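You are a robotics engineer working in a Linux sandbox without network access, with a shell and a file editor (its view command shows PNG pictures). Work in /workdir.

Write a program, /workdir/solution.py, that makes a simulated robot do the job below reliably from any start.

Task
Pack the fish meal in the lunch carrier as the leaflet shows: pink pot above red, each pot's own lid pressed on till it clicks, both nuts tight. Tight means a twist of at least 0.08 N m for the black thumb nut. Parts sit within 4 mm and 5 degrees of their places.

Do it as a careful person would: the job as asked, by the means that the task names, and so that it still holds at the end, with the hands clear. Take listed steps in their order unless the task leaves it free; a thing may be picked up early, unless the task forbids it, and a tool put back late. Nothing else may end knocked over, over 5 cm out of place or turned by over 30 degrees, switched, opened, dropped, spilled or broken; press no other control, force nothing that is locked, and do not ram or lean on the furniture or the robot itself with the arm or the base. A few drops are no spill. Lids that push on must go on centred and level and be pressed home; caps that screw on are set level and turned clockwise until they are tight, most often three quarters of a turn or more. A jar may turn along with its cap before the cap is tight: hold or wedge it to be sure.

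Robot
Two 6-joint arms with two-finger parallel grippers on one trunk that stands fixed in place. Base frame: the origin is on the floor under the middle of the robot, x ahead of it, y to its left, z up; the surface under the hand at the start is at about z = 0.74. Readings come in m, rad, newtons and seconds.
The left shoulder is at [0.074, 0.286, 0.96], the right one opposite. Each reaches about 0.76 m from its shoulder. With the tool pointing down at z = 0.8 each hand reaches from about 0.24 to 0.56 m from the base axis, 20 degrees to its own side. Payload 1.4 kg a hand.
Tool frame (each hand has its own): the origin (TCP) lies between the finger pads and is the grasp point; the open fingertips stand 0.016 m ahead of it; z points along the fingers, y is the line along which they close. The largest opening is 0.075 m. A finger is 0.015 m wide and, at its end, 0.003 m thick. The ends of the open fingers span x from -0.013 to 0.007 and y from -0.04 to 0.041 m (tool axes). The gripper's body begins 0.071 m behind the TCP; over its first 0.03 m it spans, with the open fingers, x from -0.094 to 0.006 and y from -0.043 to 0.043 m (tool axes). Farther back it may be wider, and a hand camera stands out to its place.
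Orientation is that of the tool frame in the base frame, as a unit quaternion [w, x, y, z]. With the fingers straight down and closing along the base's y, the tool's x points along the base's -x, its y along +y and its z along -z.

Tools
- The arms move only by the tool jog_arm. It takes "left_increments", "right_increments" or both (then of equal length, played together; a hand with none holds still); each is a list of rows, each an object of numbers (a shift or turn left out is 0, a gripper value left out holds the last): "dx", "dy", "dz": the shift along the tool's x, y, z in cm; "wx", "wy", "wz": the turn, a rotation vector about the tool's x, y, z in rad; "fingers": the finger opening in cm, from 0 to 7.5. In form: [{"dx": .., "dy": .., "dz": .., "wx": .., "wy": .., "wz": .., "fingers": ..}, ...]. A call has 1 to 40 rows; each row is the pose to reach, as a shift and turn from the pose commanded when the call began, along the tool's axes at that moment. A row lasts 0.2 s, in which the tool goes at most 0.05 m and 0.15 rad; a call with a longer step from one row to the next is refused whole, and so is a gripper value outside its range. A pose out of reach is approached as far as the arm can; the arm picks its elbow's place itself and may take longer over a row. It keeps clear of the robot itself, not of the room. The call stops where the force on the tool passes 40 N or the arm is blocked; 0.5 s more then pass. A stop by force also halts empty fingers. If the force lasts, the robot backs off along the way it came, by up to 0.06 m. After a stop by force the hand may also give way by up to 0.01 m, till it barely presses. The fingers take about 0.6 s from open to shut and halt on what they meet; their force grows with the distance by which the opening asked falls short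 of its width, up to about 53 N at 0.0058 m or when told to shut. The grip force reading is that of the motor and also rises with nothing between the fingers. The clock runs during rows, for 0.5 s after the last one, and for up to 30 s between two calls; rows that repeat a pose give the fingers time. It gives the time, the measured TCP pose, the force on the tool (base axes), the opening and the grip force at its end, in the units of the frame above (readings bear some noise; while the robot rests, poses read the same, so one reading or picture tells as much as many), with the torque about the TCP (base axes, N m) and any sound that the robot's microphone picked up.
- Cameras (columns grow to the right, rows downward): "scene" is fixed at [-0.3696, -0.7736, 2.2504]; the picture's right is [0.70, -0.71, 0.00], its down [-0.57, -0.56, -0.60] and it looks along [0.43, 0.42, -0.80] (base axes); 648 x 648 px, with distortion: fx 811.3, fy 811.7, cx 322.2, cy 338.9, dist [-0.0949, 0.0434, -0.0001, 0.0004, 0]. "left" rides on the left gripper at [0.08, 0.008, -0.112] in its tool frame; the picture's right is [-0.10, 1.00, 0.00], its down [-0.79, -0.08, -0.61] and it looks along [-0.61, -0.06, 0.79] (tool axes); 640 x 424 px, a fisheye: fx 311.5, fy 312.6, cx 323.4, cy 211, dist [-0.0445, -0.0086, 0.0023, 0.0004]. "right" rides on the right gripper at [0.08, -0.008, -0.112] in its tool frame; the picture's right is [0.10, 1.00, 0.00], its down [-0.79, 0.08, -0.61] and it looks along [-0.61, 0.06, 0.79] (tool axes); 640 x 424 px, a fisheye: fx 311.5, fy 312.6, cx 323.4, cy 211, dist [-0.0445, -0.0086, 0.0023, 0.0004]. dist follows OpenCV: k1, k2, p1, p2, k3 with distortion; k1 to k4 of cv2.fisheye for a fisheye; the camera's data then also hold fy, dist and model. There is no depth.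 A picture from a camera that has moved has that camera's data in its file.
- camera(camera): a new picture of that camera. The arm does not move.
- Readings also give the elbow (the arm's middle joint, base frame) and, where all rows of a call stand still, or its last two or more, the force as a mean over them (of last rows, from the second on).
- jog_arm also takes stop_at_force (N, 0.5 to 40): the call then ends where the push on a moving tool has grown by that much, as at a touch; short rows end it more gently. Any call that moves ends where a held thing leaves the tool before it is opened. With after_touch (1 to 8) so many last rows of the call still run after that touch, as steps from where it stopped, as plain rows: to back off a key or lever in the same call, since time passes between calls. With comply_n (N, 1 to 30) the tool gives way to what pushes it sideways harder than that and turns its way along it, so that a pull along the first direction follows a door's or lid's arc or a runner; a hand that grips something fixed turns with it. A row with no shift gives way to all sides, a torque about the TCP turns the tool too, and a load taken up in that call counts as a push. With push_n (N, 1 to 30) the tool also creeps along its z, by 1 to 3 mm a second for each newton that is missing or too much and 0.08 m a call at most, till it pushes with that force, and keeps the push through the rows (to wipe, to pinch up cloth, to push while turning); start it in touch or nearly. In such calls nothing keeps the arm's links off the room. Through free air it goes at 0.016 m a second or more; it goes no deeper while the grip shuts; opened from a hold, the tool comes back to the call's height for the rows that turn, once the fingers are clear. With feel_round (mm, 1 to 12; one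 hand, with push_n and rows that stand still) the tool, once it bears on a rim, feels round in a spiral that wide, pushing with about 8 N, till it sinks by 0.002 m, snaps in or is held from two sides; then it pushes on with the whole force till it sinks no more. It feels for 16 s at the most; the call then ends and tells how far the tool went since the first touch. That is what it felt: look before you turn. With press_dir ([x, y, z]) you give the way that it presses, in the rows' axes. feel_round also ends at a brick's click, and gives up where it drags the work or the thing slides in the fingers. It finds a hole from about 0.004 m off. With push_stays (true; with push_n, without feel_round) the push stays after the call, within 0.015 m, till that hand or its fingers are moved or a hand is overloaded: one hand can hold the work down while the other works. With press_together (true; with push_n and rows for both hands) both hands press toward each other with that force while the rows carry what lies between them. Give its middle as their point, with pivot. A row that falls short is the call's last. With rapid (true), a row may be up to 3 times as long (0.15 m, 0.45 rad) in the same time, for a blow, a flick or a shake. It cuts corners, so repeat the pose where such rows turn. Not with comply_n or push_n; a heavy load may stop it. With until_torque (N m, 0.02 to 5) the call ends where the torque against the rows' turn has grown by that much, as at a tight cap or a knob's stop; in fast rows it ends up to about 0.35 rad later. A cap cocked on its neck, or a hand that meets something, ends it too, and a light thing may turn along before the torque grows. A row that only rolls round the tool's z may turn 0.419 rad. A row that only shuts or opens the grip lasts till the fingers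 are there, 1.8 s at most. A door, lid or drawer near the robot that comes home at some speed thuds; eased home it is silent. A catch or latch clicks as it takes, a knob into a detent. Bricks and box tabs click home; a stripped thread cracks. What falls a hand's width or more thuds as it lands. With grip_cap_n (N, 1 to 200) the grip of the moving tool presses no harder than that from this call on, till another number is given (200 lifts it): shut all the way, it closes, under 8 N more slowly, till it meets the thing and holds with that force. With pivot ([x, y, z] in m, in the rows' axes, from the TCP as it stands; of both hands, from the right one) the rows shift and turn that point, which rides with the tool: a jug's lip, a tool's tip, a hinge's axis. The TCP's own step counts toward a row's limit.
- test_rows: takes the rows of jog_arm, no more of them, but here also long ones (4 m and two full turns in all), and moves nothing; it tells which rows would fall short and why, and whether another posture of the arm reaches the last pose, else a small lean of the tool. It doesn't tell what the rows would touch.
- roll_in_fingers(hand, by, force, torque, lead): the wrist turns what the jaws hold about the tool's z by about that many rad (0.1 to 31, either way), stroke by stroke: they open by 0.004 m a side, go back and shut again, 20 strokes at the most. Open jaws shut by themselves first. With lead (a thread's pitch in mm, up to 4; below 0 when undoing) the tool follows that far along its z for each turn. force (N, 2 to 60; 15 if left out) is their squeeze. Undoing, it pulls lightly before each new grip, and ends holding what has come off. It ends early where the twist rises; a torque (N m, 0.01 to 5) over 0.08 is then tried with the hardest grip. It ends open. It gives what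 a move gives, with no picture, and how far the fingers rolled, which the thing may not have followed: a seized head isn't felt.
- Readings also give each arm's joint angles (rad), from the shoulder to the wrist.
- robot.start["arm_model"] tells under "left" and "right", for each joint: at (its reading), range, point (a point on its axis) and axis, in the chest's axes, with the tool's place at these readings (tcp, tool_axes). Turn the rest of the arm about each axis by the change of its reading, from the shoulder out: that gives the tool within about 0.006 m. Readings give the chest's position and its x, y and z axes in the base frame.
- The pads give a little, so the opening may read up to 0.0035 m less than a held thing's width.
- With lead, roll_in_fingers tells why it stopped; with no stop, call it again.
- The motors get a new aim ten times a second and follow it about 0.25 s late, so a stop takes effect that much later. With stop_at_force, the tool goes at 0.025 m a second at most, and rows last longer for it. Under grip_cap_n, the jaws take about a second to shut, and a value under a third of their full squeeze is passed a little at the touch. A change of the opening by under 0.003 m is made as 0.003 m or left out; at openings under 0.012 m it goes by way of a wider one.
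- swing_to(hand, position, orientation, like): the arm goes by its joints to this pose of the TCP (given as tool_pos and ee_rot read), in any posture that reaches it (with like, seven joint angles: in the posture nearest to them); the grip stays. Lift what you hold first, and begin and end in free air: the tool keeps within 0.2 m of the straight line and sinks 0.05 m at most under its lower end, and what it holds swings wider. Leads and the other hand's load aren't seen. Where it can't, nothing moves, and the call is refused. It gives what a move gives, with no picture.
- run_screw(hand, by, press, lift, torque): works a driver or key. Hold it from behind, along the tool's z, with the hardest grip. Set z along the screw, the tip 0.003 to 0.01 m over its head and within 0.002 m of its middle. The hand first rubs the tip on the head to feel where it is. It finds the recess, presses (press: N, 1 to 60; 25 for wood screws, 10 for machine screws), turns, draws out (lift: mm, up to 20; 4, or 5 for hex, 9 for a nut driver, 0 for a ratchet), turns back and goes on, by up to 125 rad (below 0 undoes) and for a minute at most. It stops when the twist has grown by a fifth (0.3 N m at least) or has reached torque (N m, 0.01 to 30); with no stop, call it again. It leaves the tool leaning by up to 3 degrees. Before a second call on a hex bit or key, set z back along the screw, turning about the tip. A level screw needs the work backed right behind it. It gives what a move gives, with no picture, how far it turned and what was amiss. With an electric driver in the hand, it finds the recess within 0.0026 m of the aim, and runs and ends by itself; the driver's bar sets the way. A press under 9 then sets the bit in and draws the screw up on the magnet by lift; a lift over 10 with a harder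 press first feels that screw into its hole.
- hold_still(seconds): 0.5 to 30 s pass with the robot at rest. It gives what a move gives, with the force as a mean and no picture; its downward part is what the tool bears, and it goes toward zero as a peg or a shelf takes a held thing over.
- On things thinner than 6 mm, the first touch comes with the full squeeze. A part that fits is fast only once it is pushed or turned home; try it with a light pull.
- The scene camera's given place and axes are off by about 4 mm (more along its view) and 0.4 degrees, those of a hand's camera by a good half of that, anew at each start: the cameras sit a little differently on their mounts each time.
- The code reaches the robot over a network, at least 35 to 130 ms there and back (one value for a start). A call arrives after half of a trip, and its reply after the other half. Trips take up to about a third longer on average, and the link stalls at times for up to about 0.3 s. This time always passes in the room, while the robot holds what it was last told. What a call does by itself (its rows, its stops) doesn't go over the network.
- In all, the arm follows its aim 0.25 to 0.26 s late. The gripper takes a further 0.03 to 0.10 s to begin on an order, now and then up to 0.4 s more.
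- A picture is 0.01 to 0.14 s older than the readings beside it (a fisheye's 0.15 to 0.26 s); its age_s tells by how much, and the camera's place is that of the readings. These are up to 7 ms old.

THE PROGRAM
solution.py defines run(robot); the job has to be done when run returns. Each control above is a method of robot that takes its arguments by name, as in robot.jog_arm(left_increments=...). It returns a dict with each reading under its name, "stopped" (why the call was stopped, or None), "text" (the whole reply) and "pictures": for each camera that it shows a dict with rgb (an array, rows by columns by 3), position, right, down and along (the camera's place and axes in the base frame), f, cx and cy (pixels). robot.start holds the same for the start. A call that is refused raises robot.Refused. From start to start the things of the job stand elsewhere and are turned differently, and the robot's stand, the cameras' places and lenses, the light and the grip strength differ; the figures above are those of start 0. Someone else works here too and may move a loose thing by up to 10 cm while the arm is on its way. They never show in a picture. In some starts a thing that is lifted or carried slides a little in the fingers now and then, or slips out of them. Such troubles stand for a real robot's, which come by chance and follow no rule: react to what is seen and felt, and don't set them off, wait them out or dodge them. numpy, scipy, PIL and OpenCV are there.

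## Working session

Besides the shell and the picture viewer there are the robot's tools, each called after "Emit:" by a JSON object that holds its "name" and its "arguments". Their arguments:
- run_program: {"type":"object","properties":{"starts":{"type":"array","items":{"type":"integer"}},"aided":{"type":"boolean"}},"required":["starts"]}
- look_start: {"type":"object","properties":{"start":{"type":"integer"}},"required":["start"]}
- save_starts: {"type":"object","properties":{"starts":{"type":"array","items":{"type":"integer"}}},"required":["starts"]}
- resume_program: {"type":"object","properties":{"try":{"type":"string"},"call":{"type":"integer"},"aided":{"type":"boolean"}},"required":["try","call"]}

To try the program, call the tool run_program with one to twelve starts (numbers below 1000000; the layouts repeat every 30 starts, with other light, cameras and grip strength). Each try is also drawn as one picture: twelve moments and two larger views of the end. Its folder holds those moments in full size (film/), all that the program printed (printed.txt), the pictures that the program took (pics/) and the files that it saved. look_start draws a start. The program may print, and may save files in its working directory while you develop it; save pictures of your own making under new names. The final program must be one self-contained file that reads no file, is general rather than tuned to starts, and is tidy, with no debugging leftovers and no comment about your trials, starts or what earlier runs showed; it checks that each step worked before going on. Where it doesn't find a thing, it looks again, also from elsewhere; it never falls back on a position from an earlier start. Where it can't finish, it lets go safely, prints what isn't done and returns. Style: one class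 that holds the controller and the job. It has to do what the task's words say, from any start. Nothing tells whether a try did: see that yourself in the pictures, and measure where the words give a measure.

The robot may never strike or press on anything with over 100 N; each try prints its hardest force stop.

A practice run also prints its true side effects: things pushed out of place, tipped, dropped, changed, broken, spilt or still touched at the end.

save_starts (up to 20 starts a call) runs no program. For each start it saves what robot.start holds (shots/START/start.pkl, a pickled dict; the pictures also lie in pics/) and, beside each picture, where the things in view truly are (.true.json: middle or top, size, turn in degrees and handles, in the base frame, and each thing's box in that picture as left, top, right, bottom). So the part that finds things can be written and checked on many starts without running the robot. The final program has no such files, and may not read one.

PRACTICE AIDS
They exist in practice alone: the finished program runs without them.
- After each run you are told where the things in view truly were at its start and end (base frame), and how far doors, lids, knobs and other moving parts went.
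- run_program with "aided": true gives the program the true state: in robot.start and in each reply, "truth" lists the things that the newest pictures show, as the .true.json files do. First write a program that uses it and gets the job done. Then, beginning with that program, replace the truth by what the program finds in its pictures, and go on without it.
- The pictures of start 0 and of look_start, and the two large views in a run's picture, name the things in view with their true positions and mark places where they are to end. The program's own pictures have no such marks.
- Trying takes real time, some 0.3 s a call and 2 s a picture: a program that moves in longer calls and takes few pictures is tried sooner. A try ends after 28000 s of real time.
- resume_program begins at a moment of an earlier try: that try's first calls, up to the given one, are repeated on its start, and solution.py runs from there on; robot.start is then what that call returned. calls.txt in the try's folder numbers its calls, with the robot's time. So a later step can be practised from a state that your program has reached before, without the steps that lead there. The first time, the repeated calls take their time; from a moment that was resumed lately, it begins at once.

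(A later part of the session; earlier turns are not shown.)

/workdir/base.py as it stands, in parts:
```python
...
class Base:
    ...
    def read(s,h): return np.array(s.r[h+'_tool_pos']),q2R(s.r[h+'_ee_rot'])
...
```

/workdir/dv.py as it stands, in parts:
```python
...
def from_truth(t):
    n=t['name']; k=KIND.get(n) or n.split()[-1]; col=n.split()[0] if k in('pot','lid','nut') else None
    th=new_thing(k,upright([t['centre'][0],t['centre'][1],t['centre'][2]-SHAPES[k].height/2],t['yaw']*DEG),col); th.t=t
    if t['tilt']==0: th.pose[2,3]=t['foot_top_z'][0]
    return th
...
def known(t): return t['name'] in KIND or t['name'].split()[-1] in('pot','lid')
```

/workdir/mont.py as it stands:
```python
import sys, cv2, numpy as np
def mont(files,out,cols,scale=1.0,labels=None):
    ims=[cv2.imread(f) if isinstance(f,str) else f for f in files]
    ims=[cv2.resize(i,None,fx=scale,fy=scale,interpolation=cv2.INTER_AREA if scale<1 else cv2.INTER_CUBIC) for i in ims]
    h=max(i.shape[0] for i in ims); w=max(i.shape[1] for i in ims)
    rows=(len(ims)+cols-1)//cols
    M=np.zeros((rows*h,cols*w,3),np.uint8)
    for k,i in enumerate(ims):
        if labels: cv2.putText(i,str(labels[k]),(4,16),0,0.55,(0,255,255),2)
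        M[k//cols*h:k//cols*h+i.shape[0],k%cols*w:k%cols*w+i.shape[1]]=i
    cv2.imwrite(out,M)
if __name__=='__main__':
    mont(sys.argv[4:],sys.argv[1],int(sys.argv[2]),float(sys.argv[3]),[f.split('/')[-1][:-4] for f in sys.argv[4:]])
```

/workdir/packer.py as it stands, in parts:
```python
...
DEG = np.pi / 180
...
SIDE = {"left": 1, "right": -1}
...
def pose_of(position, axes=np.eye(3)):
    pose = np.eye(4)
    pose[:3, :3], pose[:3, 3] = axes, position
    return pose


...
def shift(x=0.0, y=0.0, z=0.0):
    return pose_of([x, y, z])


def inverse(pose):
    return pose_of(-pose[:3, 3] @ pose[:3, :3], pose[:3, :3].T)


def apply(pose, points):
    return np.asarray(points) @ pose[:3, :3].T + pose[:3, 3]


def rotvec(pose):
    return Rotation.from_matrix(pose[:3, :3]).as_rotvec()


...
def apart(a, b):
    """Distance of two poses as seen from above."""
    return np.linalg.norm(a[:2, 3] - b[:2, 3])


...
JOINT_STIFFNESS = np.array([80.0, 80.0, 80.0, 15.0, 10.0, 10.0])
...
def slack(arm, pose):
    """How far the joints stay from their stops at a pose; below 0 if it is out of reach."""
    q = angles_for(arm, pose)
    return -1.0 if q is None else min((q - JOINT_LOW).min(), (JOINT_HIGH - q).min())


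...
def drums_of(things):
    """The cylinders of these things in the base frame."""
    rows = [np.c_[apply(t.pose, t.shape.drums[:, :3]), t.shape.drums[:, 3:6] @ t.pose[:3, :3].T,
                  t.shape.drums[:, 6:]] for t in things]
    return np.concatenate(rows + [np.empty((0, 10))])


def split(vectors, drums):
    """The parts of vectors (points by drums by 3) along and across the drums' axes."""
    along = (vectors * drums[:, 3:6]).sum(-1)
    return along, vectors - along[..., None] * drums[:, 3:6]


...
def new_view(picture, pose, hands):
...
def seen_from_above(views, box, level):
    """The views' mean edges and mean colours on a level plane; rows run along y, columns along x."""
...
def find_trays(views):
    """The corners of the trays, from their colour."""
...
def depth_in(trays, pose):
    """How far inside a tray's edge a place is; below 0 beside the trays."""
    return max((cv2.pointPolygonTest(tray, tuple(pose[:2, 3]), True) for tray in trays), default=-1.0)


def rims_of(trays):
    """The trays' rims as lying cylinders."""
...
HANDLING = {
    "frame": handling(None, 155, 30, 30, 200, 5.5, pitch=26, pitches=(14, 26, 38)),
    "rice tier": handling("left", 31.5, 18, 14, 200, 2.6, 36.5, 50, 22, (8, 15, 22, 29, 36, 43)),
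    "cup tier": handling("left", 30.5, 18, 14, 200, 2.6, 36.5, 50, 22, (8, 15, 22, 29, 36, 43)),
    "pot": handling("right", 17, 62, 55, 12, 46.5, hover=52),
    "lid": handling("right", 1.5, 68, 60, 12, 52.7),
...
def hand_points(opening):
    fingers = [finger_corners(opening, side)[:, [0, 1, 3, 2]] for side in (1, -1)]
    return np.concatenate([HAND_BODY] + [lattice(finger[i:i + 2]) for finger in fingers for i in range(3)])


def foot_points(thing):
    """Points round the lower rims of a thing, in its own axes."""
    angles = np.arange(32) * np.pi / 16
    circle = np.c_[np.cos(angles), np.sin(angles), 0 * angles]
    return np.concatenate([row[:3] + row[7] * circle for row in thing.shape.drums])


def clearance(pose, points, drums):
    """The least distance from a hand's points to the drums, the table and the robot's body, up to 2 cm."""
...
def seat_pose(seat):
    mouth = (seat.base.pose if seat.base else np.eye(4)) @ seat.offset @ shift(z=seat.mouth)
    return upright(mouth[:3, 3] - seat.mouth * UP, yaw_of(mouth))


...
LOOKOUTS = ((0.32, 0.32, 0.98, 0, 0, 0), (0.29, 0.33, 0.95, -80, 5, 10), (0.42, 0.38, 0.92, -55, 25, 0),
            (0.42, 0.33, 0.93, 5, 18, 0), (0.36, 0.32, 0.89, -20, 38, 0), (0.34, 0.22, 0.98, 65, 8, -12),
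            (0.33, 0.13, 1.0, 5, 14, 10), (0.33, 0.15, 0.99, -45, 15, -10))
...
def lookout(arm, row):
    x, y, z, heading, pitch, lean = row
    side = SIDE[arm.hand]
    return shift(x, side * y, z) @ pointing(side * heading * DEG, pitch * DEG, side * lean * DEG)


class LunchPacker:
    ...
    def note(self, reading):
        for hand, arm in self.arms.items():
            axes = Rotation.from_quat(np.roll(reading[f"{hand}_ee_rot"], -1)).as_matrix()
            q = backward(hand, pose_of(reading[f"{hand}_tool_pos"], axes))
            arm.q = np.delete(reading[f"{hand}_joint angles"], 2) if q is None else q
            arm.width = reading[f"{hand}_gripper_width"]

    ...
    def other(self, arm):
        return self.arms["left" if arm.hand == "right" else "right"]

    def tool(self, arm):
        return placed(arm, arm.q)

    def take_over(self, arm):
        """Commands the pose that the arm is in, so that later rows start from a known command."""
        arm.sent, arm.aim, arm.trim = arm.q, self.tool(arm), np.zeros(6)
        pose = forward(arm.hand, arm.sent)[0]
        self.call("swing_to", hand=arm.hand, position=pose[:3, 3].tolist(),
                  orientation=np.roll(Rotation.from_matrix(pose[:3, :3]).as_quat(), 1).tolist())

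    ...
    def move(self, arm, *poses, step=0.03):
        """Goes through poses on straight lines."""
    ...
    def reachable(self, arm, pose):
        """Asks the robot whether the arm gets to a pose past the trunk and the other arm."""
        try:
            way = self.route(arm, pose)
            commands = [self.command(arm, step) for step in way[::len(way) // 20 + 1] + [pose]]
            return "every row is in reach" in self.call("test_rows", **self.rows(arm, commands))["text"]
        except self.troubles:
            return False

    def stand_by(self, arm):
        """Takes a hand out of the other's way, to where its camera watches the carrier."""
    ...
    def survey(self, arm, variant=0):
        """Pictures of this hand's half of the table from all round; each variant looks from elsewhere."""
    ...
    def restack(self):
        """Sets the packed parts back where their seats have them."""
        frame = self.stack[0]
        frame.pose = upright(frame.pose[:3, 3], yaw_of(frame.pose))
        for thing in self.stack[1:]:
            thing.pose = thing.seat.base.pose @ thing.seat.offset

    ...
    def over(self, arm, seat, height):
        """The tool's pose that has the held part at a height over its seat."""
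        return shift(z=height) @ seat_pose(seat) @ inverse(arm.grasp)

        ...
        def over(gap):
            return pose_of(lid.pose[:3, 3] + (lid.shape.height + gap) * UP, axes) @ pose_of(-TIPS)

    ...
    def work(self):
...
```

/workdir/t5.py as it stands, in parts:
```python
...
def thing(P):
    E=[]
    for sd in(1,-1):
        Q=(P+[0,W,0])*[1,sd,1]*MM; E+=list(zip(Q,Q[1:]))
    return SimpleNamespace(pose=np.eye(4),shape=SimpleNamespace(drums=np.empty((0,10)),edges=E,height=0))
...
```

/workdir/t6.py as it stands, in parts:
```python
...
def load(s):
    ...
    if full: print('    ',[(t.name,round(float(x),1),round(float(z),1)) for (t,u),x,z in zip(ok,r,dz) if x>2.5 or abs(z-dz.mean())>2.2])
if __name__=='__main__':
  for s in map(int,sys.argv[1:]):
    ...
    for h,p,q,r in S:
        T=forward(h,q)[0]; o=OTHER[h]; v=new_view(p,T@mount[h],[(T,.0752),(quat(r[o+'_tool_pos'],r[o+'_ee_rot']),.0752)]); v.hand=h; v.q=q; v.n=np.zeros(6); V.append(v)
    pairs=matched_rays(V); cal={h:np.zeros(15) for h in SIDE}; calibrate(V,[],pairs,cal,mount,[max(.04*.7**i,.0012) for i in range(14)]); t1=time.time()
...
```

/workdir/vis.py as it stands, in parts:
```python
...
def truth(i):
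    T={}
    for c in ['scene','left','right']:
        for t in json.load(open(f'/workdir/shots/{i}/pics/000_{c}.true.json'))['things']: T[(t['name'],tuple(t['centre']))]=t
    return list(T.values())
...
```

```bash
cd /workdir; cat > mock.py <<'E'
"""kinematic mock: checks planner and flow on the true layouts (dev)"""
import sys,time,pickle,vis
from dv import *
import packer as P
class Robot:
    class Refused(Exception): pass
    def __init__(s,start):
        s.start=pickle.load(open(f'shots/{start}/start.pkl','rb')); s.cmd={h:pose_of(s.start[h+'_tool_pos'],Rotation.from_quat(np.roll(s.start[h+'_ee_rot'],-1)).as_matrix()) for h in SIDE}; s.w={h:.075 for h in SIDE}; s.t=0; s.n=0; s.path=[]
    def rep(s,text=''):
        r={'stopped':None,'text':text}; s.n+=1
        for h in SIDE: r[h+'_tool_pos']=s.cmd[h][:3,3]; r[h+'_ee_rot']=np.roll(Rotation.from_matrix(s.cmd[h][:3,:3]).as_quat(),1); r[h+'_gripper_width']=s.w[h]
        return r
    def swing_to(s,hand,position,orientation): s.cmd[hand]=pose_of(position,Rotation.from_quat(np.roll(orientation,-1)).as_matrix()); return s.rep()
    def test_rows(s,**k):
        assert len(list(k.values())[0])<=40; return {'text':'every row is in reach'}
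    def jog_arm(s,grip_cap_n=None,**k):
        (key,rows),=k.items(); h=key.split('_')[0]; assert 0<len(rows)<=40; o=last=s.cmd[h]
        for r in rows:
            p=o@pose_of([r[a]/100 for a in('dx','dy','dz')],Rotation.from_rotvec([r[a] for a in('wx','wy','wz')]).as_matrix())
            assert np.linalg.norm(p[:3,3]-last[:3,3])<.05 and np.linalg.norm(rotvec(p@inverse(last)))<.15,'long row'
            last=p; s.path.append((h,p))
            if 'fingers' in r: s.w[h]=max(r['fingers']/100,s.expect)
        s.cmd[h]=last; s.t+=.2*len(rows)+.6; return s.rep('snap' if s.snap else '')
    expect=0; snap=False
P.JOINT_STIFFNESS[:]=1e9
class M(LunchPacker):
    def explore(s):
        cal,mount,Pv,T=pickle.load(open(f'tmp/S{s.st}.pkl','rb')) if 0 else (0,0,0,0)
        for a in s.arms.values(): s.take_over(a); s.stand_by(a)
        for a in s.arms.values(): s.survey(a); s.travel(a,lookout(a,LOOKOUTS[0]))
        s.things=[from_truth(t) for t in vis.truth(s.st) if known(t)]
        y=[t for t in s.things if t.kind=='frame'][0].pose[1,3]
        s.trays=TR.get(s.st) or [np.float32([[.24,y+k*.16],[.58,y+k*.16],[.58,y+k*.45],[.24,y+k*.45]]) for k in(1,-1)]
    def shoot(s,arm): return None
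    def look(s,arm,target=None):
        s.looks+=1
        if arm.held: arm.held.pose=s.tool(arm)@arm.grasp
        if s.stack: s.restack()
        s.snaps.append((arm.hand,s.tool(arm),arm.width,pickle.dumps([(t.kind,t.pose) for t in s.things]),arm.held and arm.held.kind,target and target.kind,len(s.stack)))
        return 1
    def set_fingers(s,arm,o,squeeze=200):
        s.robot.expect=0
        if o==0 and s.tgt: s.robot.expect=HANDLING[s.tgt.kind].width
        super().set_fingers(arm,o,squeeze)
    def pick(s,arm,thing,grip):
        s.tgt=thing; super().pick(arm,thing,grip); s.tgt=None
    def press_lid(s,a,lid):
        s.robot.snap=True; r=super().press_lid(a,lid); s.robot.snap=False; return r
    def tighten_nut(s,a,nut):
        s.tgt=nut
        try: super().tighten_nut(a,nut)
        except RuntimeError as e:
            if 'tight' not in str(e): raise
        s.move(s.active,shift(z=.035)@s.active.aim); s.tgt=None; return True
    def insert(s,arm,seat):
        super().insert(arm,seat); s.move(arm,s.over(arm,seat,0))
    def let_go(s,arm):
        if arm.held.kind=='frame' or not s.inserting: s.move(arm,shift(z=.008)@arm.aim)
        return super().let_go(arm)
    inserting=True; tgt=None; looks=0
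    def set_down(s,arm,seat):
        s.inserting=False; super().set_down(arm,seat); s.inserting=True
    def plan(s,arm,thing,seats,obs):
        t0=time.time(); p=super().plan(arm,thing,seats,obs); how=HANDLING[thing.kind]
        if p:
            D=np.r_[drums_of([t for t in obs if t is not thing]),rims_of(s.trays)]; g=seat_pose(p.seat)@p.grip; hd=lambda T:np.arctan2(-T[0,1],T[1,1])/DEG
            msg='cost %.1f pitch %3.0f hd %4.0f -> %4.0f  room %.0f %.0f slack %.2f %.2f'%(p.cost,np.arcsin(p.pose[2,0])/-DEG,hd(p.pose),hd(g),clearance(p.pose,hand_points(how.opening),D)*1e3,clearance(g,hand_points(how.parting),D)*1e3,slack(arm,p.pose),slack(arm,g))
        else: msg='none'
        if VERB or (not p and thing.kind!='frame') or (p and p.cost>4): print('  %-11s %5s'%(thing.name,arm.hand),np.round(thing.pose[:2,3],2),'' if seats[0].base or thing.kind=='frame' else 'FETCH',msg,'%.1fs'%(time.time()-t0))
        return p
    def travel(s,arm,goal,**k):
        n=len(s.robot.path); super().travel(arm,goal,**k); pts=hand_points(arm.width)
        if arm.held: pts=np.r_[pts,apply(arm.grasp,foot_points(arm.held))]
        D=drums_of([t for t in s.things if t is not arm.held]); c=[clearance(p,pts,D) for h,p in s.robot.path[n:]]; sl=min(slack(arm,p) for h,p in s.robot.path[n:]); o=min(np.linalg.norm(p[:3,3]-s.robot.cmd[s.other(arm).hand][:3,3]) for h,p in s.robot.path[n:])
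        if min(c)<.005 and s.things or sl<.05 or o<.18: print('   travel',arm.hand,arm.held and arm.held.name,'room %.0f at %d/%d slack %.2f other %.2f'%(min(c)*1e3,np.argmin(c),len(c),sl,o),np.round(goal[:3,3],2))
try: TR=pickle.load(open('tmp/trays.pkl','rb'))
except: TR={}
VERB=len(sys.argv)==2
if __name__=='__main__':
  for st in map(int,sys.argv[1:]):
    t0=time.time(); r=Robot(st); m=M(r); m.st=st; m.snaps=[]; print('start',st); m.work(); print('  calls',r.n,'sim',round(r.t),'looks',m.looks,'cpu',round(time.time()-t0))
    if VERB: pickle.dump(m.snaps,open('tmp/snaps.pkl','wb'))
E
cat > t10.py <<'E'
from dv import *
import glob,sys,vis
from t6 import load
TR={}
for s in (0,1,2,5,6,7,9,11,12,14,15,18):
    cal,mount,P,T=pickle.load(open(f'tmp/S{s}.pkl','rb')); V=[]
    for (h,p,q,r),pose in zip(load(s),P): V.append(new_view(p,pose,[(pose@inverse(mount[h]),.0752)]))
    TT=[from_truth(t) for t in vis.truth(s) if known(t)]; sh=np.median([t.pose[:3,3]-min(TT,key=lambda u:apart(u.pose,t.pose)).pose[:3,3] for t in T],axis=0)
    tr=[np.float32(t-sh[:2]) for t in find_trays(V)]; TR[s]=tr
    print(s,[(np.round(t.mean(0),3),np.round(np.linalg.norm(t-np.roll(t,1,0),axis=1)[:2],3)) for t in tr],[(t.name,round(t.pose[2,3],3),round(depth_in(tr,t.pose),3)) for t in TT if depth_in(tr,t.pose)<.015 or abs(t.pose[2,3]-.744)>.001])
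pickle.dump(TR,open('tmp/trays.pkl','wb'))
E
sed -i 's/OTHER\[h\]/("left" if h=="right" else "right")/' t6.py; np=1; python -c "
import numpy as np; np.set_printoptions(precision=3)
exec(open('t10.py').read())" 2>&1 | sed 's/np.float64//g; s/array//g; s/, dtype=float32//g'; python mock.py 12
```

```text
0 [] [('frame', (0.74), -1.0), ('rice tier', (0.744), -1.0), ('cup tier', (0.744), -1.0), ('cup tier', (0.744), -1.0), ('red pot', (0.744), -1.0), ('yellow pot', (0.744), -1.0), ('pink pot', (0.744), -1.0), ('green pot', (0.744), -1.0), ('cover', (0.744), -1.0), ('handle', (0.744), -1.0), ('red lid', (0.744), -1.0), ('yellow lid', (0.744), -1.0), ('pink lid', (0.744), -1.0), ('green lid', (0.744), -1.0), ('black nut', (0.744), -1.0), ('black nut', (0.744), -1.0)]
1 [(([ 0.49, -0.29]), ([0.23, 0.18]))] [('frame', (0.74), -0.193), ('rice tier', (0.744), -0.613), ('cup tier', (0.744), -0.475), ('cup tier', (0.744), -0.593), ('red pot', (0.744), -0.029), ('yellow pot', (0.744), -0.028), ('pink pot', (0.744), 0.002), ('cover', (0.744), -0.451), ('handle', (0.744), -0.029), ('pink lid', (0.744), -0.009), ('black nut', (0.74), -0.087), ('black nut', (0.744), -0.043)]
2 [(([0.43, 0.31]), ([0.29, 0.25])), (([ 0.49, -0.27]), ([0.29, 0.34]))] [('frame', (0.74), -0.099), ('rice tier', (0.744), -0.001), ('cup tier', (0.744), -0.002), ('yellow pot', (0.74), -0.097)]
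5 [(([ 0.38, -0.3 ]), ([0.33, 0.29]))] [('frame', (0.74), -0.123), ('rice tier', (0.744), -0.55), ('cup tier', (0.744), -0.408), ('cup tier', (0.744), -0.556), ('cover', (0.744), -0.414), ('black nut', (0.744), 0.014), ('black nut', (0.744), 0.011)]
6 [(([0.49, 0.28]), ([0.29, 0.24])), (([ 0.54, -0.32]), ([0.29, 0.33]))] [('frame', (0.74), -0.143), ('rice tier', (0.744), -0.007), ('cup tier', (0.744), -0.011), ('black nut', (0.744), 0.013)]
7 [(([ 0.47, -0.33]), ([0.29, 0.33]))] [('frame', (0.74), -0.121), ('rice tier', (0.744), -0.56), ('cup tier', (0.744), -0.418), ('cup tier', (0.744), -0.559), ('yellow pot', (0.74), -0.09), ('cover', (0.744), -0.417)]
9 [(([ 0.39, -0.17]), ([0.29, 0.34]))] [('frame', (0.74), -0.114), ('rice tier', (0.744), -0.479), ('cup tier', (0.744), -0.337), ('cup tier', (0.744), -0.473), ('cover', (0.744), -0.331), ('black nut', (0.74), -0.013)]
11 [(([ 0.43, -0.38]), ([0.34, 0.29]))] [('frame', (0.74), -0.125), ('rice tier', (0.744), -0.475), ('cup tier', (0.744), -0.333), ('cup tier', (0.744), -0.487), ('yellow pot', (0.74), -0.069), ('cover', (0.744), -0.345)]
12 [(([0.34, 0.35]), ([0.29, 0.23])), (([ 0.39, -0.27]), ([0.29, 0.34]))] [('frame', (0.74), -0.118), ('rice tier', (0.744), -0.006), ('cup tier', (0.744), -0.009), ('yellow pot', (0.74), -0.044), ('black nut', (0.74), -0.027)]
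14 [(([ 0.39, -0.37]), ([0.29, 0.34]))] [('frame', (0.74), -0.118), ('rice tier', (0.744), -0.549), ('cup tier', (0.744), -0.407), ('cup tier', (0.744), -0.56), ('yellow pot', (0.74), -0.055), ('cover', (0.744), -0.419), ('black nut', (0.744), 0.012)]
15 [(([ 0.5 , -0.23]), ([0.29, 0.13]))] [('frame', (0.74), -0.144), ('rice tier', (0.744), -0.571), ('cup tier', (0.744), -0.43), ('cup tier', (0.744), -0.584), ('red pot', (0.744), 0.008), ('yellow pot', (0.74), -0.141), ('pink pot', (0.744), 0.011), ('cover', (0.744), -0.445), ('handle', (0.744), -0.145), ('red lid', (0.744), -0.032), ('pink lid', (0.744), -0.029), ('black nut', (0.744), -0.033), ('black nut', (0.744), -0.072)]
18 [(([ 0.43, -0.15]), ([0.2 , 0.31]))] [('frame', (0.74), -0.104), ('rice tier', (0.744), -0.469), ('cup tier', (0.744), -0.329), ('cup tier', (0.744), -0.513), ('red pot', (0.744), 0.006), ('yellow pot', (0.744), -0.006), ('cover', (0.744), -0.383), ('handle', (0.744), -0.037), ('red lid', (0.744), 0.012), ('yellow lid', (0.744), 0.008), ('black nut', (0.744), -0.016), ('black nut', (0.744), -0.093)]
start 12
  frame        left [ 0.46 -0.01]  cost 0.1 pitch  26 hd  -18 ->  -62  room 20 20 slack 0.81 0.95 0.1s
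  frame       right [ 0.46 -0.01]  cost 0.2 pitch  26 hd   72 ->   28  room 20 20 slack 0.79 0.83 0.1s
Trying again: a pose on the way is out of reach
While freeing the right hand: a pose on the way is out of reach
While freeing the right hand: a pose on the way is out of reach
While freeing the right hand: a pose on the way is out of reach
Stopped: the right hand can't be freed
Not done: rice tier, cup tier, cup tier, cover, handle, red pot, yellow pot, green pot, pink pot, red lid, yellow lid, green lid, pink lid, black nut, black nut
  calls 66 sim 115 looks 6 cpu 1
```

```bash
cd /workdir; cat > t11.py <<'E'
from dv import *
from t6 import load
ims=[]
for s in (0,1,2,5,6,7,9,11,12,14,15,18):
    cal,mount,P,T=pickle.load(open(f'tmp/S{s}.pkl','rb')); V=[]
    for (h,p,q,r),pose in zip(load(s),P): V.append(new_view(p,pose,[(pose@inverse(mount[h]),.0752)]))
    c=seen_from_above(V,(0.14, 0.86, -0.66, 0.66),.747)[1]; ims.append(c)
pickle.dump(ims,open('tmp/tops.pkl','wb'))
mont([cv2.rotate(i[...,::-1],cv2.ROTATE_90_COUNTERCLOCKWISE)[:,::-1].copy() for i in ims],'tmp/a.png',3,.7)
E
python t11.py
```

```text
(no output)
```

View /workdir/tmp/a.png

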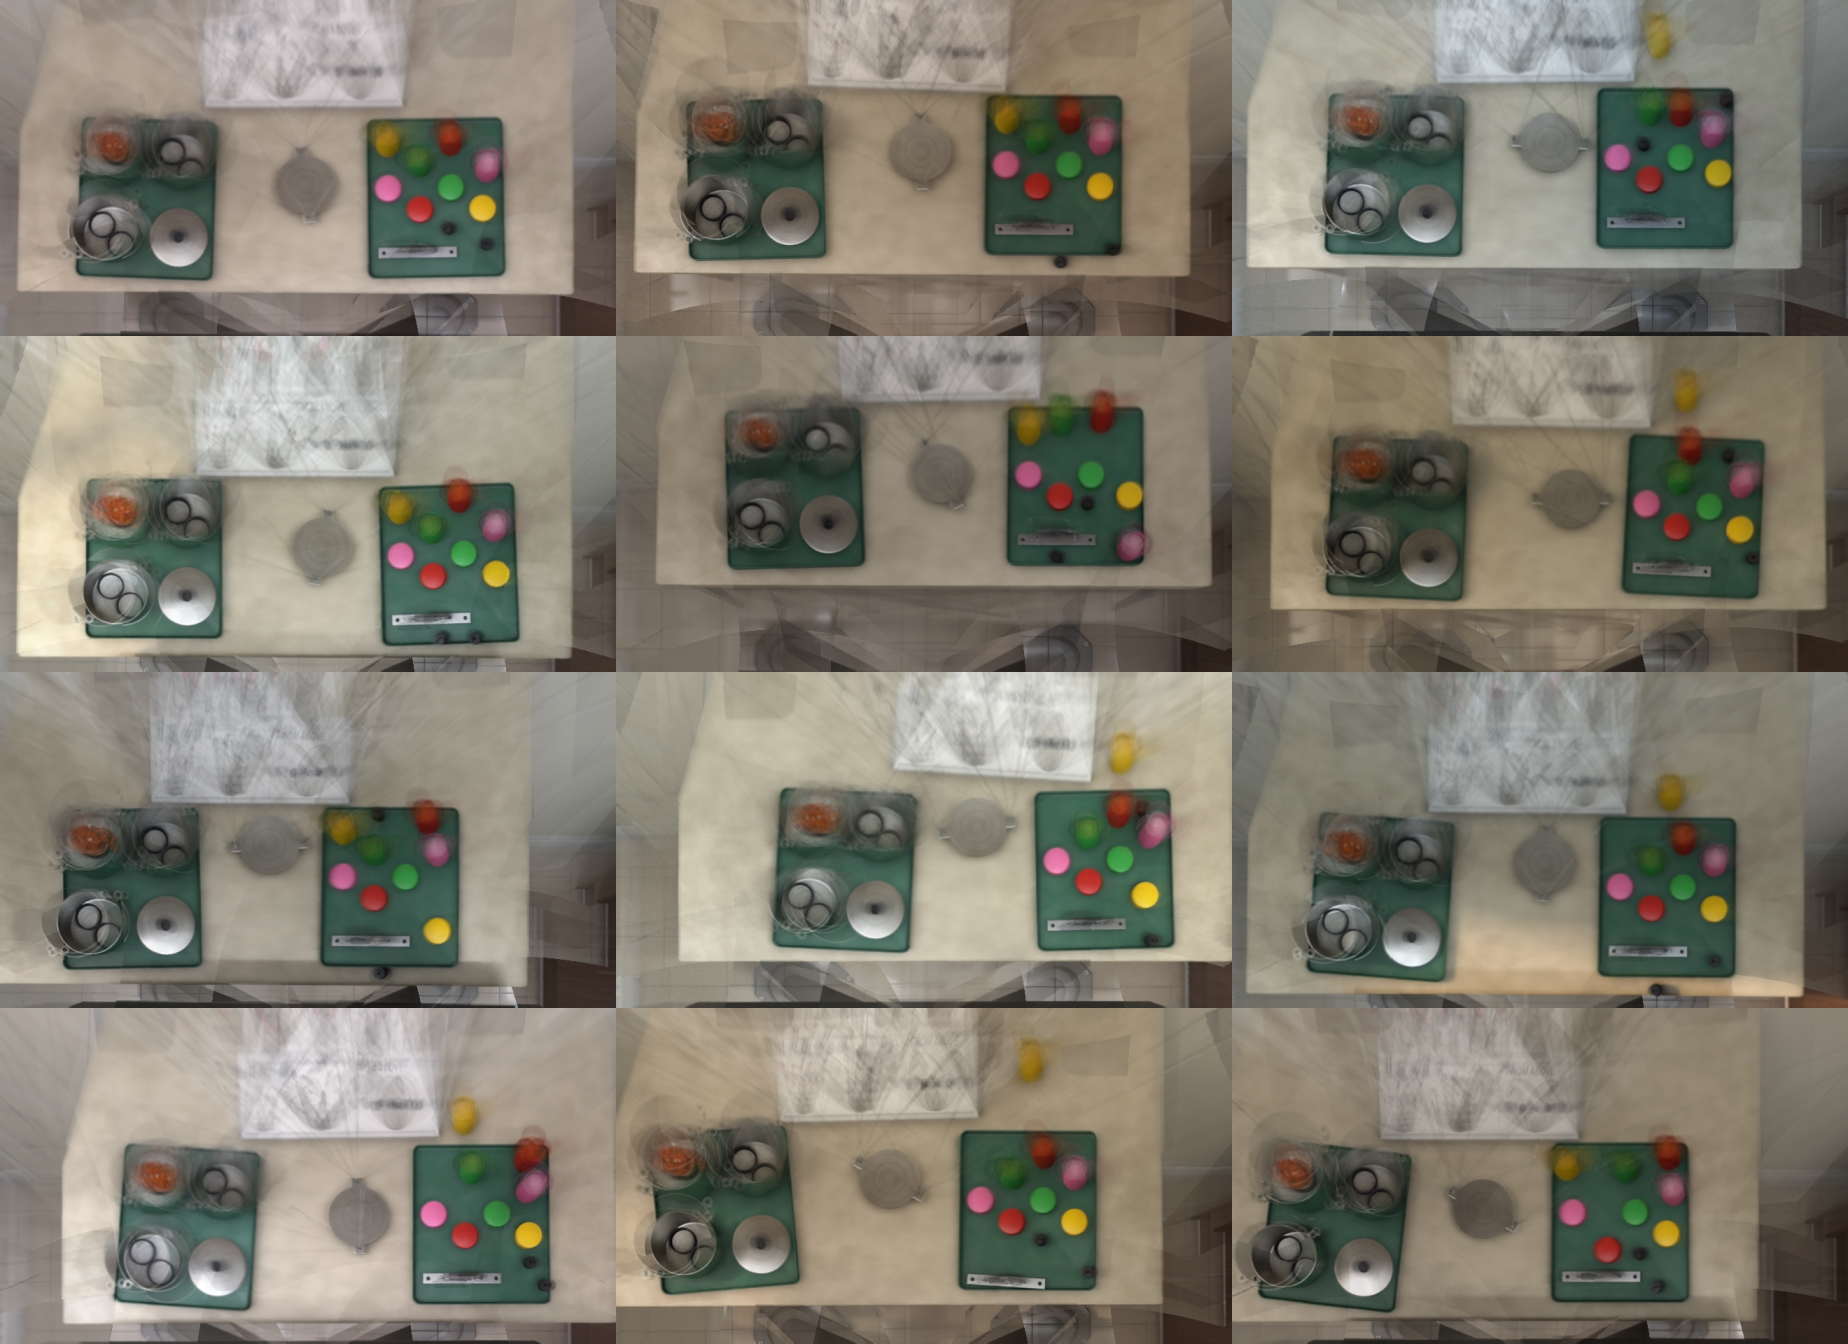

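```bash
cd /workdir && ls && wc -l parts/*.py && cat build.sh
```

```text
__pycache__
align.py
ba.py
base.py
build.sh
caltest.py
dv.py
exp.py
exp2.py
fitkin.py
fitkin2.py
fitkin3.py
fric.py
geo.py
geo2.py
kin.py
mock.py
mont.py
packer.py
parts
pics
plot.py
pose0.py
runs
shots
solution.py
start0
t1.py
t10.py
t11.py
t2.py
t3.py
t4.py
t5.py
t6.py
t7.py
t8.py
t9.py
tmp
vis.py
  163 parts/a_geo.py
  108 parts/b_shapes.py
  217 parts/c_vision.py
  245 parts/d_find.py
  164 parts/e_reach.py
  628 parts/f_job.py
 1525 total
cd /workdir; cat parts/[a-z]_*.py > packer.py
```

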